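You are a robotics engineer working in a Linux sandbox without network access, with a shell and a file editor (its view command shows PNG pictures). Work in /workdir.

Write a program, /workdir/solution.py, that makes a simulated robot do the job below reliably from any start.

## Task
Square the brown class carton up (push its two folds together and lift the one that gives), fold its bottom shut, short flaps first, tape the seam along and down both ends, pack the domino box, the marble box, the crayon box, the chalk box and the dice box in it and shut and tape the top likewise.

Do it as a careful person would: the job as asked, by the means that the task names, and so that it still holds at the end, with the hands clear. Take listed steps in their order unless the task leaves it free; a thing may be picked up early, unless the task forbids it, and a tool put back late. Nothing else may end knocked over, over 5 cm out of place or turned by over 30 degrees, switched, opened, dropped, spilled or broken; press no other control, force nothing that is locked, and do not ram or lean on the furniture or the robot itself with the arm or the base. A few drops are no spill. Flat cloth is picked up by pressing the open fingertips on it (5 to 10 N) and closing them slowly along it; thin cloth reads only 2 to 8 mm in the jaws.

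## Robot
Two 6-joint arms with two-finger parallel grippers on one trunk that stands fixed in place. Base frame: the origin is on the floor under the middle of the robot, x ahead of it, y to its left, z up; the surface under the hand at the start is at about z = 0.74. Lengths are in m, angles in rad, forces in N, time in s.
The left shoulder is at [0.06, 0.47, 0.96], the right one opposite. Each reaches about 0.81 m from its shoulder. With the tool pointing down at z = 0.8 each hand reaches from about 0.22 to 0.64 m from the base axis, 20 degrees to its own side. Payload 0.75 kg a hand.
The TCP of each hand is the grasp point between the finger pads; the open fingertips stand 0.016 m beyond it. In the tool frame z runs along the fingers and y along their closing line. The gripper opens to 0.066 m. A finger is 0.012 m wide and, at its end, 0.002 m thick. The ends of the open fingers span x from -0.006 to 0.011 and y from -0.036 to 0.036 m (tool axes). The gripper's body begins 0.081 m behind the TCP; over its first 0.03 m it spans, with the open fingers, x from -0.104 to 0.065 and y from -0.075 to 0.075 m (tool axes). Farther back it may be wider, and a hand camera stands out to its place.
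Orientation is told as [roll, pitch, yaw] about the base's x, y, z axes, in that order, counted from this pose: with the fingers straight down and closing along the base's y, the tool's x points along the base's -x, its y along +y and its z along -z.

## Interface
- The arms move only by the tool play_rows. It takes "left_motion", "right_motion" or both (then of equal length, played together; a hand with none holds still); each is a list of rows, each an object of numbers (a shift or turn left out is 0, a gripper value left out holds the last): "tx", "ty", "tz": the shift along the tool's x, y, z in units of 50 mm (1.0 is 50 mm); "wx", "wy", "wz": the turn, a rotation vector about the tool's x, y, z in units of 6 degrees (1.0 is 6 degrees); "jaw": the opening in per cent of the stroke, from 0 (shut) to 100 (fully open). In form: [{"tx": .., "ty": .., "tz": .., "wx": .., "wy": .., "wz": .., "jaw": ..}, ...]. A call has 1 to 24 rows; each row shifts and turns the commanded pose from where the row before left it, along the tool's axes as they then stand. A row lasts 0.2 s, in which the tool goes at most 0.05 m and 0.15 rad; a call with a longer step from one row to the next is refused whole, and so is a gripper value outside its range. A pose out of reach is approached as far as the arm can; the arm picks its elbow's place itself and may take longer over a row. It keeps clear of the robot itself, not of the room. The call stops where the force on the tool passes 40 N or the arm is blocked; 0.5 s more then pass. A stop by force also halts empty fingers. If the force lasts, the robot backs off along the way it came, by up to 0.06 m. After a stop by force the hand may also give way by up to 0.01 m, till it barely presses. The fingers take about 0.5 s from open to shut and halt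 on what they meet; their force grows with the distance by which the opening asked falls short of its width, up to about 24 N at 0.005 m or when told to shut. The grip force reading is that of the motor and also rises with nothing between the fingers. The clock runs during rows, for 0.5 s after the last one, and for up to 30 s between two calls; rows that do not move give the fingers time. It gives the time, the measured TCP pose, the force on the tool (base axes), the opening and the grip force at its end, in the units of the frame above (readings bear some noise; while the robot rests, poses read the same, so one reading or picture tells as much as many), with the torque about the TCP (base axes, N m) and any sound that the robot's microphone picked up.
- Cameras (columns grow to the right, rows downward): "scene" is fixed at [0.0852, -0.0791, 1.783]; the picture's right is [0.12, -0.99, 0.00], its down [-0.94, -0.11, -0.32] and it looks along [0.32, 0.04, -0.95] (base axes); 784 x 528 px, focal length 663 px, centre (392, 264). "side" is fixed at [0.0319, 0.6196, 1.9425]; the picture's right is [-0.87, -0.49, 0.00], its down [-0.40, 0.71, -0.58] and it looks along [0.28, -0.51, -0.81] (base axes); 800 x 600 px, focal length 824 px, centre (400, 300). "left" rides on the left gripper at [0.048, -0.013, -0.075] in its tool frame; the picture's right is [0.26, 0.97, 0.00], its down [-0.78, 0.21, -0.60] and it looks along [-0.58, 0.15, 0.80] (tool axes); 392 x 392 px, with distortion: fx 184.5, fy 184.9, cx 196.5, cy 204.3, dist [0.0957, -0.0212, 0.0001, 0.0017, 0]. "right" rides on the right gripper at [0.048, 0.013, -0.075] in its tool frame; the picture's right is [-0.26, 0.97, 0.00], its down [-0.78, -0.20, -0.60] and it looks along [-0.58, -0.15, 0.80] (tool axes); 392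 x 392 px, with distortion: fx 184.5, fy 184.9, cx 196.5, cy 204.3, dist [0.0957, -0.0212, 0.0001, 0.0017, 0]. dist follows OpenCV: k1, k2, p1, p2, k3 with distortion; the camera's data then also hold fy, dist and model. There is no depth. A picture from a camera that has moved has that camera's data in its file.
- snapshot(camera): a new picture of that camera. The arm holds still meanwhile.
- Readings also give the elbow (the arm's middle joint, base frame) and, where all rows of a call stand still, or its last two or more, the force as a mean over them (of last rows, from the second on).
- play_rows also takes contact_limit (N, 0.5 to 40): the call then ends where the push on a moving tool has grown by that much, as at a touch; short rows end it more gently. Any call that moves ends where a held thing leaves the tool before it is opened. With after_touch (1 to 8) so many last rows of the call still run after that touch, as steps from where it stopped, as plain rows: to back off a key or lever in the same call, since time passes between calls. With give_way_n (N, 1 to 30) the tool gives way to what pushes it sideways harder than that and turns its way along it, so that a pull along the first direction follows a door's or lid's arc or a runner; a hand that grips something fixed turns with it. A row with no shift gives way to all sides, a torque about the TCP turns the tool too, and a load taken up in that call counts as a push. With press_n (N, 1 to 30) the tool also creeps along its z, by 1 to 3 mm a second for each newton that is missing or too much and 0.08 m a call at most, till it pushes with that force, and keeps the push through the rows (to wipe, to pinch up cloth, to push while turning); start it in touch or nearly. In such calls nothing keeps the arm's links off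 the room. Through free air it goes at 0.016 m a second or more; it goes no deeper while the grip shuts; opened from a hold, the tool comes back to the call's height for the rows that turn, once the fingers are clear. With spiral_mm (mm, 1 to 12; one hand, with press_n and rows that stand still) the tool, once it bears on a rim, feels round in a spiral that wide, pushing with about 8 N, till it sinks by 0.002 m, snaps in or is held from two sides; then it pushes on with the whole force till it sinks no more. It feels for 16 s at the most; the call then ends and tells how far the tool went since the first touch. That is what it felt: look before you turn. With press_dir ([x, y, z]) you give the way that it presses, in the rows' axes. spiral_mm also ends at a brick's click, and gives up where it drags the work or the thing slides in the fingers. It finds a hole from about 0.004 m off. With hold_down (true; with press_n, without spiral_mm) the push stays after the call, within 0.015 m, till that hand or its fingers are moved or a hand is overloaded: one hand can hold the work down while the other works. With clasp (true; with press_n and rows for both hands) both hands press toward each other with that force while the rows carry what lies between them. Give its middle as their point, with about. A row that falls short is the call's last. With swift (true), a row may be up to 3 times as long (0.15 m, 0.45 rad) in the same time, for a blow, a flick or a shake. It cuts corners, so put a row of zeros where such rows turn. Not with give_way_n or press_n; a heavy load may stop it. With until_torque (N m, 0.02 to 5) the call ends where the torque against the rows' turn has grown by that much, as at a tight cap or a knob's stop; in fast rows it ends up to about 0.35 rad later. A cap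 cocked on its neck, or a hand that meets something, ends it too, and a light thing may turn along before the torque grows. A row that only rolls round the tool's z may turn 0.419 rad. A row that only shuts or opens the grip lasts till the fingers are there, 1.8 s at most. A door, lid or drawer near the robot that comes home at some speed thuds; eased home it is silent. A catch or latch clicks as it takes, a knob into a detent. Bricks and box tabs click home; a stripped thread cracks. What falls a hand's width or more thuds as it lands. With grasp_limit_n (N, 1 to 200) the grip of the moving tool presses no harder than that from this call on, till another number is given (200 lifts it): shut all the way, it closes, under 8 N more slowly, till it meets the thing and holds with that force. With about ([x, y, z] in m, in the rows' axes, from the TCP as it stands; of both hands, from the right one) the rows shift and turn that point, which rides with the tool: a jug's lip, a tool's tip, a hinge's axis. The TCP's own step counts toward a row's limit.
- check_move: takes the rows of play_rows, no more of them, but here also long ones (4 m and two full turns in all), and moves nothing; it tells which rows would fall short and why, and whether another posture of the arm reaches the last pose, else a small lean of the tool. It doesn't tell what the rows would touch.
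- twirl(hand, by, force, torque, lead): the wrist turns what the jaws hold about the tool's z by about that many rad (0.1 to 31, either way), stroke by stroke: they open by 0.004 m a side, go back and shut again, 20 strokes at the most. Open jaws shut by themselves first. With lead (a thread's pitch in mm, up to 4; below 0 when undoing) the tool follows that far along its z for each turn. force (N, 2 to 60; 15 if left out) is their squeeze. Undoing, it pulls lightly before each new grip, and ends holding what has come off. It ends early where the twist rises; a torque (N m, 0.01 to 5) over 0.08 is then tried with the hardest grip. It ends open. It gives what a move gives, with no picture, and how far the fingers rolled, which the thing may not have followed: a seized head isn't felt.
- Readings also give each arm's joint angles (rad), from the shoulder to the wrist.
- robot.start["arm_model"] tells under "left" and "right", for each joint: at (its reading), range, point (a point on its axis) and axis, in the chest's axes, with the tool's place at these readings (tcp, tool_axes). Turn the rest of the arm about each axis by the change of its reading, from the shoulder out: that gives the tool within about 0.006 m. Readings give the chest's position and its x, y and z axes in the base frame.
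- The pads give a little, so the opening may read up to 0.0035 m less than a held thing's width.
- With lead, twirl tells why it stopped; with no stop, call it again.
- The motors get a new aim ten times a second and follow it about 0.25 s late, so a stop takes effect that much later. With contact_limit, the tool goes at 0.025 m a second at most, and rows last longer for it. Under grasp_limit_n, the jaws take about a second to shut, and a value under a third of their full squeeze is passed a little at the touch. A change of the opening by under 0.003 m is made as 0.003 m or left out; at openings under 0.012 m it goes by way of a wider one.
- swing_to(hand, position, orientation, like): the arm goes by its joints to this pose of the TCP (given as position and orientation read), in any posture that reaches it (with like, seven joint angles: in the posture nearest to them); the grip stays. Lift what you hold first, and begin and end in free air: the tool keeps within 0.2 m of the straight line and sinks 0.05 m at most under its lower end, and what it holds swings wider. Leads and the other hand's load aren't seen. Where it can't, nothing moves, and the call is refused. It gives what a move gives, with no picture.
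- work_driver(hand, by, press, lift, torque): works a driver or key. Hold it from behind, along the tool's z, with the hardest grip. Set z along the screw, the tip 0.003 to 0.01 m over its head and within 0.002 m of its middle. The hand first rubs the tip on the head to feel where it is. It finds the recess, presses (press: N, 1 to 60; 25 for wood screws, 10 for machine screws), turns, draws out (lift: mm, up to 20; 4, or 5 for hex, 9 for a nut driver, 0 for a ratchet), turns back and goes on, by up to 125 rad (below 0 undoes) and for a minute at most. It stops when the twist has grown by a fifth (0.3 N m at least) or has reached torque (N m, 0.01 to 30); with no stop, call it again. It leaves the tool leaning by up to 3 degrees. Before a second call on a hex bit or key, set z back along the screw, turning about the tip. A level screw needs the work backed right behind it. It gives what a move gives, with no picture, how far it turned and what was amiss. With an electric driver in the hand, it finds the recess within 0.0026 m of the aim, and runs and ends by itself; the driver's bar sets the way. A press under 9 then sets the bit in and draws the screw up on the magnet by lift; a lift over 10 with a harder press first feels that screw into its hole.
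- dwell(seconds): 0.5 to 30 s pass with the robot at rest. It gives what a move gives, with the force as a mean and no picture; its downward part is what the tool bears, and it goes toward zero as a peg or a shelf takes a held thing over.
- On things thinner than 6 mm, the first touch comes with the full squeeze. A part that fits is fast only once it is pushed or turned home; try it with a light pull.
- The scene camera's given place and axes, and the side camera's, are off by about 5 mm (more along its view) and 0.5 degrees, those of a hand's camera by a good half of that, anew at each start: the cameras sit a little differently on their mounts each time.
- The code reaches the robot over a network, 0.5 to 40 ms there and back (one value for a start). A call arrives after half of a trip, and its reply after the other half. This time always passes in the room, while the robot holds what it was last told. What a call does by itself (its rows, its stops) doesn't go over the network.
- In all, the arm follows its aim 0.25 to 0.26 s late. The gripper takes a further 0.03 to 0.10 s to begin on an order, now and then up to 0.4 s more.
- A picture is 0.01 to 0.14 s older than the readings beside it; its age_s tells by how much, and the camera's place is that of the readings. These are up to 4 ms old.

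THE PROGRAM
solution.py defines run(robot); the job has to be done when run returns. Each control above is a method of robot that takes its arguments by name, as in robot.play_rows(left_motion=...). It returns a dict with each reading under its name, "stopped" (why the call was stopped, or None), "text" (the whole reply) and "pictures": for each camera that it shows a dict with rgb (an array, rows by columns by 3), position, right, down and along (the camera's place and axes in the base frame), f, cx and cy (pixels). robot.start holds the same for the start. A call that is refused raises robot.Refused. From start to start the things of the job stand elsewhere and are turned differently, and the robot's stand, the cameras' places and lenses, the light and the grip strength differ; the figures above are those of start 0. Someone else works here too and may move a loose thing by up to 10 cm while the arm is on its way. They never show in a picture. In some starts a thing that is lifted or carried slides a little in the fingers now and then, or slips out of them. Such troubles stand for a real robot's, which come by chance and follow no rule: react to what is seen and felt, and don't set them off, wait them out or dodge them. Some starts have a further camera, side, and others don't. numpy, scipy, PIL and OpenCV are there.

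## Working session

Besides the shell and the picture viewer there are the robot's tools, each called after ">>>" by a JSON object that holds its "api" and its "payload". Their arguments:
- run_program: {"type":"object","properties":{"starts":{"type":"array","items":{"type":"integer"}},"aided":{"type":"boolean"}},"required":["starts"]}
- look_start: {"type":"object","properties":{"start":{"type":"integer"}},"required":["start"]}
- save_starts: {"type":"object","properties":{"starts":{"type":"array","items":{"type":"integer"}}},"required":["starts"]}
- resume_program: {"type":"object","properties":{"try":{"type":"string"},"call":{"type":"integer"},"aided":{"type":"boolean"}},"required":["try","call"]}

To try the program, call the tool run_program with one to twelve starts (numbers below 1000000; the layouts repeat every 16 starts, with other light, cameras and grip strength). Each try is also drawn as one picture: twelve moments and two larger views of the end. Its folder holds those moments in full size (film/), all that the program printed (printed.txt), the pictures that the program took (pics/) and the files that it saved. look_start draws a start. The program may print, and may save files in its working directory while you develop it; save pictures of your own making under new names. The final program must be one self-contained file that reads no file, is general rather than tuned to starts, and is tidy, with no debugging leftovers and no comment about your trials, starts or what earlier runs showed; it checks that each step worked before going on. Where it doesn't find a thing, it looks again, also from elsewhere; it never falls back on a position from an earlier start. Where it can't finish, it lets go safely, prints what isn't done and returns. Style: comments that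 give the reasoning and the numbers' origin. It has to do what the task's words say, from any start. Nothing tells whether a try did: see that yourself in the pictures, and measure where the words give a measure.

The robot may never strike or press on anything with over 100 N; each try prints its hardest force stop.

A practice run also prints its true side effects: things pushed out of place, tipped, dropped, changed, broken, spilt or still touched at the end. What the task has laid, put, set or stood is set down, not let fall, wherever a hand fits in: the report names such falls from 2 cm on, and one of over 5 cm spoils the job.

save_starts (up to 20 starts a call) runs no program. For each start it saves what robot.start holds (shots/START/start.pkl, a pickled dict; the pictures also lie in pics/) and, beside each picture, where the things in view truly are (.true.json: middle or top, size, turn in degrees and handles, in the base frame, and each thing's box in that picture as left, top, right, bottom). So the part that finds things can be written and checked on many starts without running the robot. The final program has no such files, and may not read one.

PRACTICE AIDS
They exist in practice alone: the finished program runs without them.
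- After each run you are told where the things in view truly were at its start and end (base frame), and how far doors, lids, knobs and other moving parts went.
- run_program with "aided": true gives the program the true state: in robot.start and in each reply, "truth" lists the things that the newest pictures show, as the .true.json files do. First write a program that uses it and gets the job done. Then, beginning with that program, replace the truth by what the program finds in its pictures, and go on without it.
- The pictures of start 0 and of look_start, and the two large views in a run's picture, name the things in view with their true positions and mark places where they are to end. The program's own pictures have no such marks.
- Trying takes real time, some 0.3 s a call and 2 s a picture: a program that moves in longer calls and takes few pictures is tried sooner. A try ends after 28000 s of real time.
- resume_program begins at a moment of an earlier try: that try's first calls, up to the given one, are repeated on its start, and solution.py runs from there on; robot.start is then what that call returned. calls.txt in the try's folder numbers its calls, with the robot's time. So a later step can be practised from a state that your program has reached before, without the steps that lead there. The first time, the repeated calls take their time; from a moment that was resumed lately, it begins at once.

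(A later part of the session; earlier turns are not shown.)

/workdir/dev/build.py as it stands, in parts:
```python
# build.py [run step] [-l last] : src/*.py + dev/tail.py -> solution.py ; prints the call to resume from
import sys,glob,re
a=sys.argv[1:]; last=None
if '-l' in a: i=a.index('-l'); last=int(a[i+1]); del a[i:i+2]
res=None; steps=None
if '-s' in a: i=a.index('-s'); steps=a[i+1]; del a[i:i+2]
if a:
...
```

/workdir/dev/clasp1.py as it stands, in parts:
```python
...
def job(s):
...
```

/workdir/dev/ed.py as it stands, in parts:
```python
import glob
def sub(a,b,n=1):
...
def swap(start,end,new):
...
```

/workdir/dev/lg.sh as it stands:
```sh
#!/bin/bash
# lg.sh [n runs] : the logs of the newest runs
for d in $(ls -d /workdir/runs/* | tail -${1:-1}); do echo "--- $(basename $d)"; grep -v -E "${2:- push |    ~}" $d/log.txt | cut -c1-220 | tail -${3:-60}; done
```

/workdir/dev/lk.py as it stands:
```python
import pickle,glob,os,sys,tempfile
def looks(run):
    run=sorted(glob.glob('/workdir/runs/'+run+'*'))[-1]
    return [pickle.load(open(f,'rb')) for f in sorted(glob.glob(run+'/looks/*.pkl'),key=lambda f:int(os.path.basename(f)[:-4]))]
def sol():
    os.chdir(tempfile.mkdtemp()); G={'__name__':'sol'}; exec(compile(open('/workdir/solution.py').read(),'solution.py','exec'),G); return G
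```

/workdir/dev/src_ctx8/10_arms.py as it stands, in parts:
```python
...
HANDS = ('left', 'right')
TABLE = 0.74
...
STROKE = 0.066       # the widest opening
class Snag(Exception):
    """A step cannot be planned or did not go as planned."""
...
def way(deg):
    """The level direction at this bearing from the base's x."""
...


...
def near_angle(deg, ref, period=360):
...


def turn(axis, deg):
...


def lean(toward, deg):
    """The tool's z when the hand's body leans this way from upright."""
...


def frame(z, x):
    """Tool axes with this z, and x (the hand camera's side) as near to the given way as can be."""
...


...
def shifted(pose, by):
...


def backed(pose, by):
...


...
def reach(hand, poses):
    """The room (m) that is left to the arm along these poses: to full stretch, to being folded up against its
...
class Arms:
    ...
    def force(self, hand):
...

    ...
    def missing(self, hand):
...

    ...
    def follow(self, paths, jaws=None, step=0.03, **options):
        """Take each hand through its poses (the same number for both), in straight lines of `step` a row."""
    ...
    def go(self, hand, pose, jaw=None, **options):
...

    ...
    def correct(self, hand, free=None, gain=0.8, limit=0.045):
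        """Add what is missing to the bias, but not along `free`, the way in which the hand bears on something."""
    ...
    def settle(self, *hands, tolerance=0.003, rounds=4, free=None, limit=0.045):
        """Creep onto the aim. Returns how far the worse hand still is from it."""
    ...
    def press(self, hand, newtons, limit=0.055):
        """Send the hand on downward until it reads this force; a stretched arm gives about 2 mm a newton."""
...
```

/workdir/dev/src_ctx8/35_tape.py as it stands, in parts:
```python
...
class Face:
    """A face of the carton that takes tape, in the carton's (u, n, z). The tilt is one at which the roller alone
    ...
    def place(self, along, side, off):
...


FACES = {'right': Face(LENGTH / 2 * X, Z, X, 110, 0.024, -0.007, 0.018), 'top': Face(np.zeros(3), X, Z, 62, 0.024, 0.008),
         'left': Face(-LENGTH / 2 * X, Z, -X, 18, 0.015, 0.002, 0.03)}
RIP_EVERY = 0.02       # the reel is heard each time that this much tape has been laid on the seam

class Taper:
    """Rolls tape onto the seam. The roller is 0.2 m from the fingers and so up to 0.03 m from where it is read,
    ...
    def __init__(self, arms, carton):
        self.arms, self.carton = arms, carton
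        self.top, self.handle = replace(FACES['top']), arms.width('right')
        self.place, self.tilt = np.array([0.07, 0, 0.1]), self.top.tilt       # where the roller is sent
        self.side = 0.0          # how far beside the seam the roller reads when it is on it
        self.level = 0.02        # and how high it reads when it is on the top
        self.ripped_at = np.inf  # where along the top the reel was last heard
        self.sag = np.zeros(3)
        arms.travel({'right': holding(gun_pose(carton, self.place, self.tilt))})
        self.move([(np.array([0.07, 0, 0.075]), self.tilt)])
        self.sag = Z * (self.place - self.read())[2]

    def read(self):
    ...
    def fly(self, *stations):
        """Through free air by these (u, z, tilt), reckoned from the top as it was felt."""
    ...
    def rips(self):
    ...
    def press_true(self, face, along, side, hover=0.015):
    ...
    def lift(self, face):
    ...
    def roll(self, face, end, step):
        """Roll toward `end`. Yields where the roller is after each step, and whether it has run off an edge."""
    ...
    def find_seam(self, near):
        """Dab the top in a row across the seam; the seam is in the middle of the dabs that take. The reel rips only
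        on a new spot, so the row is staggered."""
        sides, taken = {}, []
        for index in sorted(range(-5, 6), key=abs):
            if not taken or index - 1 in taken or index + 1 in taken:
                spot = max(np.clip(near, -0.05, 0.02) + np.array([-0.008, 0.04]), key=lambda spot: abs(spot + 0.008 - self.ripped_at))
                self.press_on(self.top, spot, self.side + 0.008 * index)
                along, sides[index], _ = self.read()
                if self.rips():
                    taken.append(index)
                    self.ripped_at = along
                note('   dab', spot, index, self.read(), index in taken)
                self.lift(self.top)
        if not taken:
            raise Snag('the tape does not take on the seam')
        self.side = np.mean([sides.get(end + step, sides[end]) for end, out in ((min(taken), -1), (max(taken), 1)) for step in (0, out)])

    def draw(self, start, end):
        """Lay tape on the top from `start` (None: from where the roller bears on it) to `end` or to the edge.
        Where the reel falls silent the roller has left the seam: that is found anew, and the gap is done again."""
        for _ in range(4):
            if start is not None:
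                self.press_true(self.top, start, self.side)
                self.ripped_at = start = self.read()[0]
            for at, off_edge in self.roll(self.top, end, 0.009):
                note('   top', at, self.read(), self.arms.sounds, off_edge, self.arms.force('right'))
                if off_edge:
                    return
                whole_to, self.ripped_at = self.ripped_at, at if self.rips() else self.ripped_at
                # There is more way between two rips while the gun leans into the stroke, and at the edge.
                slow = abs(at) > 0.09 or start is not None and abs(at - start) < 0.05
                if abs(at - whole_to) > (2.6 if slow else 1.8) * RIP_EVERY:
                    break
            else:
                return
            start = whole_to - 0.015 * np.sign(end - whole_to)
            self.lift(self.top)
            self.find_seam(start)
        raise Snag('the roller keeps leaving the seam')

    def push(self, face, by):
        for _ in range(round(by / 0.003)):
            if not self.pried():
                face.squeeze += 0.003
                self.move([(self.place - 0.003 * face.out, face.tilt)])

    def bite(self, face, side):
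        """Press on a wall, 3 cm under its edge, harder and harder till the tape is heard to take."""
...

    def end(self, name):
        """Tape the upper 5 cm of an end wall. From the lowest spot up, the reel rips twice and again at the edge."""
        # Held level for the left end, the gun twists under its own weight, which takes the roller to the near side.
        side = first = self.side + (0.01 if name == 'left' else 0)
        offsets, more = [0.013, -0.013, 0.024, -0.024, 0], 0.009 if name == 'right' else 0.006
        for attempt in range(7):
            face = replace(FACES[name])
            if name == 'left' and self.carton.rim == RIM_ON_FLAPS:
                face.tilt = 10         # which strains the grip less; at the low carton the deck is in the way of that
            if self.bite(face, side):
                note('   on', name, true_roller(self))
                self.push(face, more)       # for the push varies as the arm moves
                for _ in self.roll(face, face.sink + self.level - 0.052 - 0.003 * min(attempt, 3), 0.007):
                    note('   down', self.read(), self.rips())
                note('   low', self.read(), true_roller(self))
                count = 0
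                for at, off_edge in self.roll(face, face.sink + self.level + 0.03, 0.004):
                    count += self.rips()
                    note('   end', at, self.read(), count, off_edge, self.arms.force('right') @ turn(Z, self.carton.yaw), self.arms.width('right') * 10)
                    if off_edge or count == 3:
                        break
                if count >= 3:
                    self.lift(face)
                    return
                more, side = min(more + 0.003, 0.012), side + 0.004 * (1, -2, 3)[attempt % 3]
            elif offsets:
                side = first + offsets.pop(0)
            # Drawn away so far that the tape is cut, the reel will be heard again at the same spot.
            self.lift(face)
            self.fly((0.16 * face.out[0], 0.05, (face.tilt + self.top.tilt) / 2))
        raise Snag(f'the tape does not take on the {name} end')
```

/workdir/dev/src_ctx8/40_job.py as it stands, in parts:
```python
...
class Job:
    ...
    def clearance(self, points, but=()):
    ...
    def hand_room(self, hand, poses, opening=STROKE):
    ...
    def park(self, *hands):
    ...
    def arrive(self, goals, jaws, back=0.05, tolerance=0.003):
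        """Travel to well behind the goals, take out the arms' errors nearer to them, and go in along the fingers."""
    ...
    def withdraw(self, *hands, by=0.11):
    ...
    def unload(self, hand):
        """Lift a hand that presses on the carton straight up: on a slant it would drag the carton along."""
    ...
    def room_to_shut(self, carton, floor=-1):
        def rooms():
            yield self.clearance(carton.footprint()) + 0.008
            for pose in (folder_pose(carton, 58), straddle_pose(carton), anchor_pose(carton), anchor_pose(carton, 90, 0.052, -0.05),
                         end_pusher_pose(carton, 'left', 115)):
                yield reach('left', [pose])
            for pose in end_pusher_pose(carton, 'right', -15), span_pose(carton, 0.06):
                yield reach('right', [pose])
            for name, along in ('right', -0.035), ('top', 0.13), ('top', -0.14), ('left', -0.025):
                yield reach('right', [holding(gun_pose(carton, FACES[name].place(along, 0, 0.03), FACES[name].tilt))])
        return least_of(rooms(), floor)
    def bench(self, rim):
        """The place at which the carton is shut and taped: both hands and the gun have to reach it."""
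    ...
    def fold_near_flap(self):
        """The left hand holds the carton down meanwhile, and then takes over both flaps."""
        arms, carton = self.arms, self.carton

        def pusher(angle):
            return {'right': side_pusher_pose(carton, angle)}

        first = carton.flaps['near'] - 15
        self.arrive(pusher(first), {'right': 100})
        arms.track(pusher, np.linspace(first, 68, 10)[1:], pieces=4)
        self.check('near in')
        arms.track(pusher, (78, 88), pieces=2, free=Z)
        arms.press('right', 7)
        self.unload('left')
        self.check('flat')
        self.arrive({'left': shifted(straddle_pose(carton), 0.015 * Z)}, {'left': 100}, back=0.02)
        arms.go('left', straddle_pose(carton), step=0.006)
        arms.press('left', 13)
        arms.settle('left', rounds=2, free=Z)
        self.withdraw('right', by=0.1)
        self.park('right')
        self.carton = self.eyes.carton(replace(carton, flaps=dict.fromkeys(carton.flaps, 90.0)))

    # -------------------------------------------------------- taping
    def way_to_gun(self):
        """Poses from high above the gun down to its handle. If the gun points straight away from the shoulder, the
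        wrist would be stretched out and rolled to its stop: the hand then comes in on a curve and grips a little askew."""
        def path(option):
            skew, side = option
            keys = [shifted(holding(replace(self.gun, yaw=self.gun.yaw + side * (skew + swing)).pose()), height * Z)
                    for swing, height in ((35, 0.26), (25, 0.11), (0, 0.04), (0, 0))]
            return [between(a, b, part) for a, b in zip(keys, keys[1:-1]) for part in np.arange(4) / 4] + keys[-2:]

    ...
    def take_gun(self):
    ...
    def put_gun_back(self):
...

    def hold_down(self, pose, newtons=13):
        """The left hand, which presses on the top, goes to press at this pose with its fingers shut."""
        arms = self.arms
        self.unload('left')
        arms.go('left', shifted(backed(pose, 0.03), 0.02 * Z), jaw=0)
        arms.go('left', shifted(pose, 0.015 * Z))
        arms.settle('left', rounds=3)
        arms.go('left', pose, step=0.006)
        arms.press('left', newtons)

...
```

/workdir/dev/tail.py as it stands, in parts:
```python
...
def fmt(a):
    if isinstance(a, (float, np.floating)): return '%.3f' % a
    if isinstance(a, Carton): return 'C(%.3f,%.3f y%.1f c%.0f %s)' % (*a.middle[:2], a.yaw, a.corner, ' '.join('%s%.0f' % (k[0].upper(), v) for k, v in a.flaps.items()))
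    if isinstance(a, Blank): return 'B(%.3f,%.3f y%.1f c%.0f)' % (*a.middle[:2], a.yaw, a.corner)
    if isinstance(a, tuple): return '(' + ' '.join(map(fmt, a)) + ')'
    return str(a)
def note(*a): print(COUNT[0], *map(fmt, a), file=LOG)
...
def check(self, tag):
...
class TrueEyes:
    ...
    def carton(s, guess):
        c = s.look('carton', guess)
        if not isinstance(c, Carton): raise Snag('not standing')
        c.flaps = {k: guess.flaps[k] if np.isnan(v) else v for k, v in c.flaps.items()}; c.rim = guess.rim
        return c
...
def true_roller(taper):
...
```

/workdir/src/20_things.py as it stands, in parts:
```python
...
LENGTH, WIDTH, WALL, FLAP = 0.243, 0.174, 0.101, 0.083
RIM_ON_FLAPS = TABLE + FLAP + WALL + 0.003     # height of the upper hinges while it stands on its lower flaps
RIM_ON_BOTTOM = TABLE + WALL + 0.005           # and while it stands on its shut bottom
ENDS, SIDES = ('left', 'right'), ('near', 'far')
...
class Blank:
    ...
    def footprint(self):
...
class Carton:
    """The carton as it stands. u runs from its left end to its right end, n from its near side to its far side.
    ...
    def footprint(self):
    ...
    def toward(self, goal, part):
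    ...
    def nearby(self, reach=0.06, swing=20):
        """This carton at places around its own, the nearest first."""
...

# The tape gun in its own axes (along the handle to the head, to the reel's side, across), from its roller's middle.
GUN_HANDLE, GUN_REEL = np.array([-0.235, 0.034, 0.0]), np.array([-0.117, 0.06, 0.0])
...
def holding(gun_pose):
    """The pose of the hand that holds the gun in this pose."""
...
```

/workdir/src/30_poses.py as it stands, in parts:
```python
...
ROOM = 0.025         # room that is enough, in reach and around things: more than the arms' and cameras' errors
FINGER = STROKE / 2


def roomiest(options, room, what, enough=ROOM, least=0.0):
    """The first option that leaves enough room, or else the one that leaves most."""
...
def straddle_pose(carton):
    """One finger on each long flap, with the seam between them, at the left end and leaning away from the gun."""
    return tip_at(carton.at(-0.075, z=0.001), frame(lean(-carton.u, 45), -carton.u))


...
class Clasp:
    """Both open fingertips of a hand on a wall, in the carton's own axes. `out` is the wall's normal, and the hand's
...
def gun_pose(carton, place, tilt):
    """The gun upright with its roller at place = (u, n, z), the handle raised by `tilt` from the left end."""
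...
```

```bash
cd /workdir; python3 - <<'E'
import sys; sys.path.insert(0,'dev')
from ed import *
swap('''    def hold_down(self, pose, newtons=13):''',None,'''    def tape_half(self):
        """From the middle along the seam and down the right end, while the left hand holds the carton and its flaps."""
        self.take_gun()
        taper = Taper(self.arms, self.carton)
        taper.find_seam(0.02)
        taper.draw(-0.015)
        taper.fly((0.165, 0.03, 72), (0.165, -0.02, 88))
        taper.end()
        taper.fly((0.155, 0.015, 85), (0.135, 0.05, 72), (0.1, 0.1, 66))
        self.put_gun_back()
        self.unload('left')
        self.withdraw('left', by=0.08)
        self.park()
        self.carton = self.eyes.carton(self.carton)

    def tape_other_half(self):
        """The gun would twist in the fingers if it pushed on the left end, so the carton is turned half round instead."""
        goal = self.bench(self.carton.rim)
        self.slide(replace(goal, yaw=goal.yaw + 180, flaps=self.carton.flaps), lambda carton: self.room_to_shut(half_turned(carton)) > 0.012)
        self.carton = half_turned(self.carton)
        self.straddle()
        self.tape_half()

    # -------------------------------------------------------- carrying between the hands
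    def clasp_room(self, hand, clasp, path):
        ends = [backed(clasp.pose(box, -ROOM), 0.04) for box in (path[0], path[-1])]
        return self.hand_room(hand, [ends[0]] + [clasp.pose(box, 0) for box in path] + [ends[1]])

    def plan_clasps(self, path, out, options):
        """The room that the best of these holds leave on the two walls across `out`, and those holds."""
        best = {hand: max(((self.clasp_room(hand, clasp, path), clasp) for clasp in (Clasp(sign * out, *option) for option in options)),
                          key=lambda found: found[0]) for hand, sign in zip(HANDS, (1, -1))}
        return min(room for room, _ in best.values()), {hand: clasp for hand, (_, clasp) in best.items()}

    def carry(self, path, clasps, outcome):
        """Squeeze the carton between the hands and take it through these poses."""
        arms = self.arms

        def poses(box, squeeze):
            return {hand: [clasp.pose(box, squeeze)] for hand, clasp in clasps.items()}

        def felt(box):
            return -np.mean([arms.missing(hand) @ box[1] @ clasp.out for hand, clasp in clasps.items()])

        self.arrive({hand: pose for hand, (pose,) in poses(path[0], -ROOM).items()}, dict.fromkeys(HANDS, 100), 0.04, 0.005)
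        squeeze = 0.0
        for _ in range(4):
            arms.follow(poses(path[0], squeeze), step=0.008)
            self.note('   squeeze', squeeze, felt(path[0]), *[arms.force(hand) @ path[0][1] for hand in HANDS])
            if felt(path[0]) > SQUEEZE - 0.003:
                break
            squeeze += SQUEEZE - max(felt(path[0]), 0)
        else:
            raise Snag('the carton is not felt between the hands')
        for box in path[1:]:
            arms.follow(poses(box, squeeze), step=0.016)
            self.note('   carry', felt(box), *[arms.force(hand) @ box[1] for hand in HANDS])
            for hand, clasp in clasps.items():
                arms.correct(hand, free=box[1] @ clasp.out, gain=0.5, limit=0.03)
        self.check('carried')
        arms.follow(poses(path[-1], -ROOM), step=0.008)
        self.withdraw(*HANDS)
        self.park()
        self.carton = self.eyes.carton(outcome)

    def slide(self, goal, good_enough):
        """Bring the shut carton to the goal, just over the table, in as few strokes as the left arm's reach allows."""
        holds = list(itertools.product([0.005], [60], (0, 25, -25, 45, -45), (1, -1)))

        def strokes():
            rest = goal.yaw - self.carton.yaw
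            for count in range(1 + int(abs(rest) / 100), 6):
                for aside in 0, -0.02, 0.02:
                    stage = replace(goal, yaw=self.carton.yaw + rest / count, middle=goal.middle + aside * Y * (count > 1))
                    cartons = [self.carton.toward(stage, part) for part in np.linspace(0, 1, 7)]
                    path = [shifted(carton.pose(), 0.008 * Z * (0 < index < 6)) for index, carton in enumerate(cartons)]
                    free = self.clearance(np.vstack([carton.footprint() for carton in cartons[1:]])) + 0.005
                    for out in X, Y, -X, -Y:
                        if cartons[3].pose()[1] @ out @ way(110) > 0.5:
                            room, clasps = self.plan_clasps(path, out, holds)
                            yield min(room, free), path, clasps, stage

        for _ in range(6):
            if abs(goal.yaw - self.carton.yaw) < 25 and good_enough(self.carton):
                return
            room, *stroke = roomiest(strokes(), lambda stroke, floor: stroke[0], 'turn the carton', enough=0.012, least=-0.005)
            self.note('stroke', room, *stroke[1:])
            self.carry(*stroke)
        raise Snag('the carton does not turn')

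    def turn_over(self):
        """Clasped near its open side, the carton is lifted clear of everything, rolled over and set down on its bottom."""
        def plan(start):
            # The left hand takes the long wall that faces it. The camera, the hand's flatter side, is toward the open flaps.
            out = max((Y, -Y), key=lambda out: start.pose()[1] @ out @ Y)
            aloft = Carton(np.array([0.4, -0.08, 0]), near_angle(0, start.yaw, 180), TABLE + 0.29).pose()
            down = replace(start, rim=RIM_ON_BOTTOM, flaps=dict.fromkeys(start.flaps, 0.0))
            landed = down.pose()[0], down.pose()[1] @ turn(out, 180)
            path = [start.pose(), shifted(start.pose(), 0.04 * Z)] + [(aloft[0], aloft[1] @ turn(out, roll)) for roll in range(0, 181, 20)]
            path += [shifted(landed, height * Z) for height in (0.07, 0.02, -0.012)]
            room, clasps = self.plan_clasps(path, out, [(-0.03, 40, roll, -1) for roll in (0, 20, -20)])
            return room, path, clasps, down

        places = replace(self.carton, middle=np.array([0.385, -0.165, 0]), yaw=near_angle(-10, self.carton.yaw, 180)).nearby(0.02, 5)
        goal = roomiest(places, lambda carton, floor: min(plan(carton)[0], self.clearance(carton.footprint())), 'turn the carton over', 0.02)
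        self.slide(goal, lambda carton: plan(carton)[0] > 0.008)
        self.carry(*plan(self.carton)[1:])

    def steps(self):
        return [self.survey, self.make_room, self.square, self.stand_up, self.true_up, self.fold_short_flaps, self.fold_far_flap, self.fold_near_flap,
                self.tape_half, self.tape_other_half, self.turn_over]
''')
sub('''        self.arrive({'left': shifted(straddle_pose(carton), 0.015 * Z)}, {'left': 100}, back=0.02)
        arms.go('left', straddle_pose(carton), step=0.006)
        arms.press('left', 13)
        arms.settle('left', rounds=2, free=Z)
        self.withdraw('right', by=0.1)''','''        self.straddle()
        self.withdraw('right', by=0.1)''')
sub('''    # -------------------------------------------------------- taping
    def way_to_gun''','''    def straddle(self):
        pose = straddle_pose(self.carton)
        self.arrive({'left': shifted(pose, 0.015 * Z)}, {'left': 100}, back=0.02)
        self.arms.go('left', pose, step=0.006)
        self.arms.press('left', 13)
        self.arms.settle('left', rounds=2, free=Z)

    # -------------------------------------------------------- taping
    def way_to_gun''')
sub("carton.at(-0.075, z=0.001), frame(lean(-carton.u, 45)","carton.at(-0.09, z=0.001), frame(lean(-carton.u, 45)")
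sub("for name, along in ('right', -0.035), ('top', 0.13), ('top', -0.14), ('left', -0.025):\n                yield reach('right', [holding(gun_pose(carton, FACES[name].place(along, 0, 0.03), FACES[name].tilt))])",
    "for face, along in (END, -0.035), (TOP, 0.13):\n                yield reach('right', [holding(gun_pose(carton, face.place(along, 0, 0.03), face.tilt))])")
sub('''# The tape gun in its own axes''','''def half_turned(carton):
    """The same shut carton with its ends' names swapped."""
    return replace(carton, yaw=carton.yaw - 180)


# The tape gun in its own axes''')
sub("FINGER = STROKE / 2\n","FINGER = STROKE / 2\nSQUEEZE = 0.016      # how far each soft arm is sent into a clasped carton, for some 8 N\n")
swap("FACES = {'right'","RIP_EVERY","TOP, END = Face(np.zeros(3), X, Z, 66, 0.024, 0.008), Face(LENGTH / 2 * X, Z, X, 110, 0.024, -0.007, 0.018)\n")
sub("replace(FACES['top'])","replace(TOP)")
swap("    def draw(self, start, end):","    def push(self, face, by):",'''    def draw(self, start):
        """Lay tape on the top from `start` to the right edge. Where the reel falls silent the roller has left
        the seam: that is found anew, and the gap is done again."""
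        for _ in range(4):
            self.press_true(self.top, start, self.side)
            self.ripped_at = start = self.read()[0]
            for at, off_edge in self.roll(self.top, 0.17, 0.009):
                note('   top', at, self.read(), self.arms.sounds, off_edge, self.arms.force('right'))
                if off_edge:
                    self.lift(self.top)
                    return
                whole_to, self.ripped_at = self.ripped_at, at if self.rips() else self.ripped_at
                # There is more way between two rips while the gun leans into the stroke, and at the edge.
                if at - whole_to > (2.6 if at > 0.09 or at - start < 0.05 else 1.8) * RIP_EVERY:
                    break
            start = max(start, whole_to - 0.015)
            self.lift(self.top)
            self.find_seam(start)
        raise Snag('the roller keeps leaving the seam')

''')
swap("    def end(self, name):","            if self.bite(face, side):",'''    def end(self):
        """Tape the upper 5 cm of the right end. From the lowest spot up, the reel rips twice and again at the edge."""
        side, offsets, more = self.side, [0.013, -0.013, 0.024, -0.024, 0], 0.009
        for attempt in range(7):
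            face = replace(END)
''')
sub("                note('   on', name, true_roller(self))\n","")
sub("                note('   low', self.read(), true_roller(self))\n","")
sub("side = first + offsets.pop(0)","side = self.side + offsets.pop(0)")
sub("self.fly((0.16 * face.out[0], 0.05,","self.fly((0.16, 0.05,")
sub("raise Snag(f'the tape does not take on the {name} end')","raise Snag('the tape does not take on the end')")
sub("np.clip(near, -0.05, 0.02)","np.clip(near, 0.0, 0.02)")
sub("        c.flaps = {k: guess.flaps[k]","        if abs(near_angle(c.yaw - guess.yaw, 0)) > 90: c.flaps = dict(zip(ENDS + SIDES, [c.flaps[k] for k in ENDS[::-1] + SIDES[::-1]]))\n        c.yaw = near_angle(c.yaw, guess.yaw, 180)\n        c.flaps = {k: guess.flaps[k]")
E
python3 dev/build.py 078 7; grep -n "#### step" runs/078_start12/log.txt; sed -n '/#### step 7/,$p' runs/078_start12/log.txt | grep -v "    ~" | cut -c1-200 | head
```

```text
resume 078_start12 call 241
1:154 #### step 5 fold_short_flaps t=242
40:181 #### step 6 fold_far_flap t=309
111:241 #### step 7 fold_near_flap t=398
137:267 #### step 8 tape t=434
241 #### step 7 fold_near_flap t=398
250 == near in t=411 C(0.423,-0.163 y-33.6 c90 L90 R90 N38 F90) rim 0.925 l miss [-7 -5  0] F [ 1  2 10] w 0.0000 r miss [-3  2 -7] F [-3 -5  9] w 0.0661
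254 == flat t=414 C(0.419,-0.169 y-33.6 c90 L90 R90 N83 F86) rim 0.926 l miss [-1 -2 24] F [ 4 -3 -2] w 0.0000 r miss [-2  0 -2] F [ 1 -4  9] w 0.0658
267 eyes carton C(0.417,-0.166 y-33.2 c90 L90 R90 N87 F90)
267 #### step 8 tape t=434
276 sag [0.   0.   0.01]
281   !! heard: rip
283    top 0.073 [0.076 0.002 0.019] 0.000 False False [-0.4  1.4  7.1]
284   !! heard: rip
284    top 0.080 [ 0.085 -0.001  0.019] 0.000 True False [-0.2  0.5  5.9]
```

```bash
cd /workdir; python3 - <<'E'
import sys; sys.path.insert(0,'dev')
from ed import *
swap("            for at, off_edge in self.roll(self.top, 0.17, 0.009):","            self.find_seam(start)\n        raise",'''            whole = True
            for at, off_edge in self.roll(self.top, 0.17, 0.009):
                note('   top', at, self.read(), self.arms.sounds, off_edge, self.arms.force('right'))
                if off_edge:
                    break
                self.ripped_at = at if self.rips() else self.ripped_at
                # There is more way between two rips while the gun leans into the stroke, and at the edge.
                whole = at - self.ripped_at < (2.6 if at > 0.09 or at - start < 0.05 else 1.8) * RIP_EVERY
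                if not whole:
                    break
            self.lift(self.top)
            if whole:
                return
            start = max(start, self.ripped_at - 0.015)
''')
sub("    if isinstance(a, Blank): return","    if isinstance(a, Clasp): return 'K(%s p%d r%d c%d)' % (a.out[:2].round(), a.pitch, a.roll, a.camera)\n    if isinstance(a, dict): return fmt(tuple(a.values()))\n    if isinstance(a, Blank): return")
sub("self.note('stroke', room, *stroke[1:])","self.note('stroke', room, *stroke[1:])")
E
python3 dev/build.py 078 7; cat > dev/clasp4.py <<'E'
from clasp1 import *
import time
for s in map(int,sys.argv[1:]):
  for rim in (RIM_ON_FLAPS,RIM_ON_BOTTOM):
    j=job(s); out=[]; t=time.time()
    j.note=lambda *a: out.append(fmt(tuple(a))) if a[0]!='bench' else None
    def carry(path,clasps,o): j.carton=o; out.append('over %.3f'%min(j.clasp_room(h,c,path) for h,c in clasps.items())) if o.rim!=rim else None
    j.carry=carry; j.straddle=j.tape_half=lambda:None
    j.carton=replace(j.bench(rim),flaps={}); j.carton.middle=j.carton.middle+(0.025,0,0)
    j.tape_other_half()
    if rim==RIM_ON_FLAPS: j.turn_over()
    print(s,'%.1fs'%(time.time()-t),*out,sep='\n   ')
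E
cd dev; python3 clasp4.py 12 10 5
```

```text
resume 078_start12 call 241
12
   2.2s
   (stroke -0.000 (K([0. 1.] p60 r-45 c-1) K([-0. -1.] p60 r-25 c-1)) C(0.395,-0.205 y-1.0 c90 ))
   (stroke 0.020 (K([0. 1.] p60 r-25 c-1) K([-0. -1.] p60 r0 c1)) C(0.395,-0.165 y47.0 c90 ))
   (stroke 0.019 (K([0. 1.] p60 r25 c-1) K([-0. -1.] p60 r45 c1)) C(0.395,-0.185 y79.0 c90 ))
   (stroke 0.016 (K([1. 0.] p60 r0 c-1) K([-1. -0.] p60 r0 c1)) C(0.395,-0.185 y143.0 c90 ))
   (stroke 0.024 (K([-1. -0.] p60 r25 c1) K([1. 0.] p60 r45 c1)) C(0.375,-0.155 y-10.0 c90 ))
   over 0.021
12
   1.9s
   (stroke -0.003 (K([-1. -0.] p60 r25 c-1) K([1. 0.] p60 r45 c1)) C(0.375,-0.195 y-6.0 c90 ))
   (stroke 0.025 (K([0. 1.] p60 r0 c-1) K([-0. -1.] p60 r0 c1)) C(0.375,-0.195 y42.0 c90 ))
   (stroke 0.016 (K([0. 1.] p60 r25 c-1) K([-0. -1.] p60 r25 c1)) C(0.375,-0.195 y66.0 c90 ))
   (stroke 0.016 (K([1. 0.] p60 r-25 c-1) K([-1. -0.] p60 r-25 c-1)) C(0.375,-0.195 y102.0 c90 ))
   (stroke 0.014 (K([1. 0.] p60 r45 c-1) K([-1. -0.] p60 r0 c1)) C(0.375,-0.195 y138.0 c90 ))
10
   2.2s
   (stroke 0.014 (K([-1. -0.] p60 r25 c-1) K([1. 0.] p60 r45 c1)) C(0.375,-0.185 y-6.0 c90 ))
   (stroke 0.031 (K([0. 1.] p60 r-25 c-1) K([-0. -1.] p60 r0 c1)) C(0.375,-0.165 y42.0 c90 ))
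   (stroke 0.020 (K([0. 1.] p60 r25 c-1) K([-0. -1.] p60 r45 c1)) C(0.375,-0.165 y90.0 c90 ))
   (stroke 0.031 (K([1. 0.] p60 r0 c-1) K([-1. -0.] p60 r0 c1)) C(0.375,-0.165 y138.0 c90 ))
   (stroke 0.034 (K([-1. -0.] p60 r0 c1) K([1. 0.] p60 r45 c1)) C(0.395,-0.145 y-26.0 c90 ))
   (stroke 0.053 (K([0. 1.] p60 r-25 c1) K([-0. -1.] p60 r-25 c-1)) C(0.395,-0.145 y-10.0 c90 ))
   over 0.022Traceback (most recent call last):
  File "/workdir/dev/clasp4.py", line 10, in <module>
    j.tape_other_half()
    ~~~~~~~~~~~~~~~~~^^
  File "solution.py", line 1233, in tape_other_half
    self.slide(replace(goal, yaw=goal.yaw + 180, flaps=self.carton.flaps), lambda carton: self.room_to_shut(half_turned(carton)) > 0.012)
    ~~~~~~~~~~^^^^^^^^^^^^^^^^^^^^^^^^^^^^^^^^^^^^^^^^^^^^^^^^^^^^^^^^^^^^^^^^^^^^^^^^^^^^^^^^^^^^^^^^^^^^^^^^^^^^^^^^^^^^^^^^^^^^^^^^^^^
  File "solution.py", line 1303, in slide
    raise Snag('the carton does not turn')
sol.Snag: the carton does not turn
```

>>> {"api": "resume_program", "payload": {"try": "078_start12", "call": 241, "aided": true}}

```text
start 12: the program ran to its end; ended at 961 s after 452 calls; force stops 1, the hardest at 40 N; side effects: class carton back bottom is still touched; class carton front bottom is still touched; class carton does not stay where it was left; picture: runs/090_start12/film.png
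truly, at the start (base frame, m): domino box middle [0.512, 0.089, 0.767], turned 15.0 degrees; brown class carton inside top [0.352, -0.153, 0.828], turned -101.0 degrees; marble box middle [0.389, 0.036, 0.768], turned 8.0 degrees; crayon box middle [0.355, 0.203, 0.763], turned 10.0 degrees; chalk box middle [0.492, 0.187, 0.762], turned 17.0 degrees; dice box middle [0.375, 0.119, 0.765], turned 14.0 degrees; brown class carton left wall middle [0.402, -0.128, 0.749], turned to 2.0 degrees (shut 90.0, open 0.0); brown class carton left bottom flap middle [0.314, -0.11, 0.749], turned to 0.0 degrees (shut 90.0, open 0.0); brown class carton front bottom flap middle [0.304, -0.144, 0.742], turned to 0.0 degrees (shut 90.0, open 0.0); brown class carton left top flap middle [0.491, -0.145, 0.749], turned to 0.0 degrees (shut 90.0, open 0.0); brown class carton back wall middle [0.363, -0.329, 0.752], turned to 178.0 degrees (shut 90.0, open 0.0); brown class carton front top flap middle [0.488, -0.18, 0.742], turned to 0.0 degrees (shut 90.0, open 0.0); brown class carton back bottom flap middle [0.27, -0.31, 0.752], turned to 0.0 degrees (shut 90.0, open 0.0); brown class carton back top flap middle [0.455, -0.347, 0.752], turned to 0.0 degrees (shut 90.0, open 0.0); brown class carton right wall middle [0.356, -0.363, 0.745], turned to 2.0 degrees (shut 90.0, open 0.0); brown class carton right bottom flap middle [0.267, -0.346, 0.745], turned to -0.0 degrees (shut 90.0, open 0.0)
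truly, at the end (base frame, m): brown class carton middle [0.374, -0.043, 0.876], turned 172.0 degrees; domino box middle [0.511, 0.092, 0.767], turned 13.0 degrees; brown class carton inside top [0.361, -0.13, 0.919], turned 172.0 degrees; marble box middle [0.387, 0.042, 0.768], turned 6.0 degrees; crayon box middle [0.357, 0.209, 0.763], turned 9.0 degrees; chalk box middle [0.493, 0.19, 0.762], turned 15.0 degrees; dice box middle [0.375, 0.125, 0.765], turned 13.0 degrees; brown class carton left bottom flap middle [0.438, -0.141, 0.921], turned to 89.9 degrees (shut 90.0, open 0.0); brown class carton front bottom flap middle [0.367, -0.087, 0.926], turned to 90.2 degrees (shut 90.0, open 0.0); brown class carton back wall middle [0.348, -0.215, 0.873], turned to 90.6 degrees (shut 90.0, open 0.0); brown class carton left wall middle [0.481, -0.146, 0.875], turned to 89.4 degrees (shut 90.0, open 0.0); brown class carton back bottom flap middle [0.354, -0.173, 0.925], turned to 89.3 degrees (shut 90.0, open 0.0); brown class carton back top flap middle [0.35, -0.2, 0.781], turned to 17.0 degrees (shut 90.0, open 0.0); brown class carton right bottom flap middle [0.283, -0.119, 0.921], turned to 89.9 degrees (shut 90.0, open 0.0); brown class carton left top flap middle [0.481, -0.144, 0.785], turned to 0.9 degrees (shut 90.0, open 0.0); brown class carton front top flap middle [0.373, -0.043, 0.783], turned to 2.8 degrees (shut 90.0, open 0.0)
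truly, parts that move: brown class carton left wall turns from 90 (shut) to 0 (open) degrees: 2 at the start, 2 to 92.1 on the way, 89.4 at the end; brown class carton left bottom flap turns from 90 (shut) to 0 (open) degrees: 0 at the start, -0.7 to 130.2 on the way, 89.9 at the end; brown class carton front bottom flap turns from 90 (shut) to 0 (open) degrees: 0 at the start, -20.3 to 90.3 on the way, 90.2 at the end; brown class carton left top flap turns from 90 (shut) to 0 (open) degrees: 0 at the start, -0.9 to 0.9 on the way, 0.9 at the end; brown class carton back wall turns from 90 (shut) to 0 (open) degrees: 178 at the start, 87.8 to 178 on the way, 90.6 at the end; brown class carton front top flap turns from 90 (shut) to 0 (open) degrees: 0 at the start, -2.7 to 17.5 on the way, 2.8 at the end; brown class carton back bottom flap turns from 90 (shut) to 0 (open) degrees: 0 at the start, -19.4 to 90.3 on the way, 89.3 at the end; brown class carton back top flap turns from 90 (shut) to 0 (open) degrees: 0 at the start, -0.8 to 17.6 on the way, 17 at the end
failed 10 Snag('stopped in row 3 (left hand): the force on the tool passed its limit at 40 N (the readings are from after the stop); the commanded pose is now the measured one')
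```

```bash
cd /workdir; dev/lg.sh 1 "    ~|!! heard|   down|   dab" 130
```

```text
--- 090_start12
373    end -0.012 [ 0.118  0.012 -0.012] 1 False [ 2.52  -2.017 -6.2  ] 0.232
374    end -0.004 [ 0.118  0.013 -0.004] 1 False [ 1.718 -2.093 -6.1  ] 0.232
375    end 0.002 [0.118 0.013 0.002] 2 False [ 0.276 -2.129 -7.5  ] 0.232
376    end 0.007 [0.117 0.012 0.007] 2 False [ 0.727 -2.423 -6.3  ] 0.232
377    end 0.011 [0.117 0.012 0.011] 2 False [ 1.13  -2.995 -6.1  ] 0.232
378    end 0.018 [0.117 0.013 0.018] 2 False [ 0.567 -3.759 -5.2  ] 0.232
379    end 0.026 [0.11  0.015 0.026] 3 True [-0.629 -3.623 -3.6  ] 0.232
400 eyes carton C(0.418,-0.168 y-38.7 c90 L90 R90 N90 F90)
400 #### step 9 tape_other_half t=582
400 bench C(0.395,-0.185 y-37.0 c90 L0 R0 N0 F0) 0.030
400 stroke -0.003 (K([0. 1.] p60 r-45 c-1) K([-0. -1.] p60 r-25 c1)) C(0.395,-0.205 y-2.3 c90 L90 R90 N90 F90)
405    squeeze 0.000 0.001 [-3.311  0.297  0.9  ] [-0.687 -1.702  1.1  ]
406    squeeze 0.015 0.012 [-2.967  4.029  0.9  ] [-1.218 -5.201  0.   ]
407    squeeze 0.018 0.016 [-1.765  4.607  1.2  ] [-0.578 -7.122  0.8  ]
408    carry 0.014 [ 5.556  1.892 -2.5  ] [-1.123 -5.111  0.7  ]
409    carry 0.015 [ 5.009  2.279 -1.8  ] [-1.701 -5.098  0.8  ]
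410    carry 0.015 [ 4.345  2.371 -1.6  ] [-2.043 -5.674  0.4  ]
411    carry 0.014 [ 3.312  1.576 -1.7  ] [-2.336 -5.765  0.3  ]
412    carry 0.014 [ 2.196  2.244 -2.2  ] [-2.056 -5.256  0.8  ]
413    carry 0.015 [-1.028  8.065  1.1  ] [-2.222 -6.896  0.7  ]
414 == carried t=600 C(0.454,-0.192 y-4.9 c90 L90 R90 N90 F90) rim 0.931 l miss [ -8 -23 -10] F [-1  8  1] w 0.0658 r miss [0 8 0] F [-2 -7  1] w 0.0658
425 eyes carton C(0.452,-0.196 y-5.2 c90 L90 R90 N90 F90)
425 stroke 0.024 (K([0. 1.] p60 r-25 c-1) K([-0. -1.] p60 r0 c1)) C(0.395,-0.165 y44.2 c90 L90 R90 N90 F90)
430    squeeze 0.000 0.001 [-2.968  3.948  0.6  ] [-2.02  -2.091  1.   ]
431    squeeze 0.015 0.016 [-3.554 10.422  0.   ] [-2.837 -7.486  1.5  ]
432    carry 0.014 [ 4.667 -0.75  -1.5  ] [-2.371 -6.883  0.4  ]
433    carry 0.015 [ 2.686  1.707 -1.8  ] [-2.488 -8.885  0.3  ]
434    carry 0.016 [-0.164  1.332 -1.3  ] [-3.361 -7.084  0.   ]
435    carry 0.017 [ 0.931  8.211 -2.1  ] [-3.548 -7.173  1.   ]
436    carry 0.019 [ 2.299 13.037 -0.2  ] [-2.965 -7.487  0.1  ]
437    carry 0.019 [ 3.166 11.57  -0.7  ] [-3.162 -6.691  0.7  ]
438 == carried t=634 C(0.420,-0.147 y41.4 c90 L90 R90 N90 F90) rim 0.930 l miss [16 -1 -5] F [-6 10 -1] w 0.0658 r miss [-16  22   1] F [ 2 -7  1] w 0.0658
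449 eyes carton C(0.415,-0.139 y43.2 c90 L90 R90 N90 F90)
449 stroke 0.011 (K([1. 0.] p60 r-45 c1) K([-1. -0.] p60 r-45 c-1)) C(0.395,-0.205 y63.1 c90 L90 R90 N90 F90)
454    squeeze 0.000 0.002 [ 1.813 -3.621 -0.4  ] [-1.559  0.092 -0.4  ]
455    squeeze 0.014 0.012 [ 3.782 -5.468 -1.7  ] [-6.447  0.29   0.5  ]
456    squeeze 0.018 0.016 [ 5.137 -5.779 -2.4  ] [-6.657  0.212  0.3  ]
457    carry 0.016 [ 4.696 -4.367 -1.5  ] [-4.548  1.888  0.   ]
458    carry 0.017 [ 4.105 -5.172 -1.9  ] [-4.954  1.838  0.7  ]
459    carry 0.017 [ 3.998 -4.002 -1.3  ] [-5.399  3.202  0.5  ]
460    carry 0.017 [ 4.035 -4.644 -0.9  ] [-5.707  2.097 -0.1  ]
461    carry 0.017 [ 3.845 -4.82  -2.1  ] [-5.475  2.252  0.7  ]
462    carry 0.017 [ 3.783 -5.034 -2.   ] [-5.064  2.031  0.   ]
463 == carried t=668 C(0.417,-0.198 y-117.8 c90 L90 R90 N90 F90) rim 0.930 l miss [-19 -26   1] F [ 6  1 -2] w 0.0658 r miss [ 0  2 -1] F [-4 -4  0] w 0.0658
470 eyes carton C(0.412,-0.207 y-116.8 c90 Lnan R90 Nnan Fnan)
470 stroke 0.014 (K([1. 0.] p60 r-25 c-1) K([-1. -0.] p60 r-25 c1)) C(0.395,-0.185 y103.1 c90 L90 R90 N90 F90)
475    squeeze 0.000 0.002 [2.303 4.751 0.5  ] [-1.304  1.47   0.4  ]
476    squeeze 0.014 0.015 [ 7.308  5.714 -0.7  ] [-5.377  2.211  0.5  ]
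477    carry 0.014 [ 1.319 -5.908 -0.5  ] [-5.184  1.93   1.   ]
478    carry 0.015 [ 2.36  -4.678 -0.7  ] [-5.968  2.576 -0.7  ]
479    carry 0.015 [ 2.04  -4.387 -0.7  ] [-6.614  2.224  0.   ]
480    carry 0.010 [-1.591 -2.206 -1.1  ] [-3.61   2.686  0.   ]
481    carry 0.011 [-0.214 -2.794 -1.4  ] [-3.913  4.567 -0.5  ]
482    carry 0.011 [-0.226 -0.974 -0.5  ] [-3.518  2.974  0.7  ]
483 == carried t=691 C(0.468,-0.164 y-81.5 c90 L90 R90 N90 Fnan) rim 0.926 l miss [  3 -10  -1] F [1 0 0] w 0.0661 r miss [-2 12  0] F [-2 -4  1] w 0.0658
493 eyes carton C(0.467,-0.160 y-81.5 c90 L90 R90 N90 F90)
493 stroke 0.029 (K([1. 0.] p60 r0 c-1) K([-1. -0.] p60 r25 c1)) C(0.395,-0.185 y143.0 c90 L90 R90 N90 F90)
497    squeeze 0.000 0.004 [ 4.706  1.724 -0.5  ] [-1.979  2.318  0.6  ]
498    squeeze 0.012 0.015 [11.327  2.049  0.6  ] [-7.73   3.076  1.2  ]
499    carry 0.015 [ 2.887 -3.735 -2.6  ] [-6.814  2.359  0.2  ]
500    carry 0.016 [ 4.62  -0.904 -0.1  ] [-8.648  2.423 -0.2  ]
501    carry 0.017 [ 4.302  0.582 -0.7  ] [-8.567  2.42  -0.7  ]
502    carry 0.018 [ 6.582 -0.849 -1.4  ] [-7.621  1.793  0.2  ]
503    carry 0.019 [ 9.463 -1.228  0.6  ] [-6.548  2.824  0.5  ]
504    carry 0.019 [10.047 -3.197  0.8  ] [-5.566  2.567  0.3  ]
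505 == carried t=722 C(0.396,-0.189 y-38.3 c90 L90 R90 N90 F90) rim 0.927 l miss [16 -2 -8] F [-6  9  1] w 0.0658 r miss [-17  18   0] F [ 3 -5  0] w 0.0658
516 eyes carton C(0.393,-0.185 y-37.5 c90 L90 R90 N90 F90)
581    top 0.001 [0.001 0.012 0.019] ['rip', 'rip'] False [-0.3  2.6  8.5]
582    top 0.008 [0.008 0.012 0.019] [] False [-0.2  2.3  8.3]
583    top 0.017 [0.017 0.013 0.019] ['rip'] False [0.2 2.4 8.4]
584    top 0.024 [0.024 0.012 0.019] [] False [1.4 2.5 8. ]
585    top 0.034 [0.034 0.012 0.019] ['rip'] False [0.  3.6 7.4]
586    top 0.043 [0.043 0.012 0.019] [] False [0.4 2.6 6.6]
587    top 0.052 [0.052 0.011 0.019] ['rip'] False [-0.8  1.5  7.8]
588    top 0.061 [0.061 0.01  0.019] [] False [-2.3  1.2  5.5]
589    top 0.069 [0.069 0.01  0.019] [] False [-1.9  0.6  7.3]
590    top 0.078 [0.078 0.01  0.019] ['rip'] False [-1.2 -0.4  6.1]
591    top 0.088 [0.088 0.01  0.019] [] False [-1.7  0.1  6.9]
592    top 0.095 [0.095 0.01  0.019] ['rip'] False [-1.6  0.7  6.6]
593    top 0.105 [0.105 0.01  0.019] [] False [-1.9  1.2  6.3]
594    top 0.113 [0.113 0.01  0.019] ['rip'] False [-0.9  0.5  6.5]
595    top 0.121 [0.121 0.01  0.019] [] False [-2.   0.7  6.5]
596    top 0.140 [0.14  0.001 0.009] [] True [ 1.  -0.9 -3. ]
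606    bite 0.017 0.024 [ 0.132  0.019 -0.01 ] [] [ 8.404  3.176 -1.5  ] 0.223
607    bite 0.017 0.027 [ 0.129  0.019 -0.01 ] [] [ 6.996  3.86  -2.3  ] 0.226
608    bite 0.017 0.030 [ 0.129  0.018 -0.01 ] [] [ 8.24   3.555 -2.5  ] 0.226
616    end -0.033 [ 0.124  0.014 -0.033] 0 False [ 6.39   0.873 -6.6  ] 0.232
617    end -0.029 [ 0.124  0.014 -0.029] 0 False [ 6.872  0.739 -6.3  ] 0.232
618    end -0.026 [ 0.124  0.015 -0.026] 0 False [ 4.487 -0.589 -5.9  ] 0.232
619    end -0.020 [ 0.124  0.016 -0.02 ] 0 False [ 4.957  0.277 -5.7  ] 0.232
620    end -0.015 [ 0.124  0.016 -0.015] 1 False [ 4.256  0.369 -5.6  ] 0.232
621    end -0.010 [ 0.124  0.017 -0.01 ] 1 False [ 4.262 -0.131 -6.   ] 0.232
622    end -0.008 [ 0.124  0.016 -0.008] 1 False [ 4.78   0.015 -6.5  ] 0.232
623    end -0.002 [ 0.124  0.017 -0.002] 1 False [ 3.059 -1.685 -6.8  ] 0.232
624    end 0.004 [0.123 0.016 0.004] 2 False [ 3.481 -0.1   -6.9  ] 0.232
625    end 0.011 [0.124 0.017 0.011] 2 False [ 2.725 -0.429 -5.2  ] 0.232
626    end 0.015 [0.124 0.017 0.015] 2 False [ 3.377 -1.441 -5.4  ] 0.232
627    end 0.024 [0.122 0.018 0.024] 3 False [ 2.705 -2.209 -4.1  ] 0.232
649 eyes carton C(0.396,-0.185 y-39.3 c89 L90 R90 N89 F90)
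649 #### step 10 turn_over t=890
649 stroke 0.022 (K([-1. -0.] p60 r25 c1) K([1. 0.] p60 r45 c1)) C(0.375,-0.155 y-10.0 c89 L90 R90 N89 F90)
655    squeeze 0.000 0.011 [-8.528  1.416  0.6  ] [ 8.457  0.723 -1.6  ]
656    squeeze 0.005 0.015 [-10.203   1.725   1.1  ] [ 9.891  2.285 -1.9  ]
657    carry 0.016 [-3.952 -1.133 -0.4  ] [ 4.428 -1.329  0.5  ]
658    carry 0.017 [-3.135 -2.582 -1.   ] [ 4.855 -2.076 -0.2  ]
659    carry 0.018 [-3.881 -2.332 -0.8  ] [ 4.41  -1.936  0.2  ]
660    carry 0.019 [-6.154 -0.618 -1.6  ] [ 5.969 -0.936  0.3  ]
661    carry 0.019 [-7.695  3.645  1.6  ] [ 3.239 -0.898  0.1  ]
662    carry 0.019 [-7.461  3.152  0.4  ] [ 2.386 -2.016 -1.1  ]
663 == carried t=911 C(0.368,-0.217 y-12.1 c89 L90 R90 N89 F90) rim 0.935 l miss [18 -4 -7] F [-7  4  0] w 0.0658 r miss [-19   6   1] F [ 2 -2 -1] w 0.0658
671 eyes carton C(0.372,-0.210 y-15.7 c89 Lnan Rnan N89 Fnan)
676    squeeze 0.000 0.001 [-4.112  2.064  1.3  ] [-1.64  -1.188  0.2  ]
677    squeeze 0.015 0.011 [-4.461  7.367  0.8  ] [-1.646 -5.968  0.2  ]
678    squeeze 0.020 0.016 [-4.876  9.951  0.   ] [-2.232 -8.315  0.9  ]
679    carry 0.016 [ 2.07   5.568 -0.2  ] [ 0.126 -5.989 -2.2  ]
680    carry 0.003 [ 2.7 -2.  -0.7] [-1.8 -2.8  1.2]
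681    carry 0.006 [-2.913  1.4   -1.06 ] [-0.77 -4.7   3.87]
682    carry 0.004 [-0.453 -0.2    1.317] [-2.68  -4.     5.061]
683    carry 0.004 [-0.433 -0.2    0.25 ] [-4.156 -3.9    5.402]
684    carry 0.002 [ 1.471 -1.8    2.584] [2.16  0.    2.462]
685    carry 0.001 [ 1.669 -1.4    2.63 ] [2.416 0.    1.848]
686    carry 0.000 [ 0.249 -1.8    2.569] [-0.494  1.9    2.255]
687    carry 0.002 [0.247 0.    1.228] [0.581 0.2   1.47 ]
688    carry 0.001 [ 2.238  1.7   -0.283] [ 2.144 -1.3   -0.248]
689    carry 0.002 [2.2 1.  0.5] [ 2.5 -1.  -0. ]
690    carry 0.002 [  3.836   5.881 -13.8  ] [-1.606 -0.171  0.8  ]
691    carry 0.001 [  4.145   7.352 -35.1  ] [-0.532 -0.785 -0.5  ]
692   !! stopped in row 3 (left hand): the force on the tool passed its limit at 40 N (the readings are from after the stop); the commanded pose is now the measured one
692 FAILED Snag('stopped in row 3 (left hand): the force on the tool passed its limit at 40 N (the readings are from after the stop); the commanded pose is now the measured one') play:248 < follow:226 < follow:1351 < car
693 == failed t=961 C(0.361,-0.129 y-8.0 c89 L90 R90 N89 F90) rim 0.925 l miss [0 0 0] F [0 1 4] w 0.0658 r miss [0 0 0] F [ 0  0 -1] w 0.0658
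```

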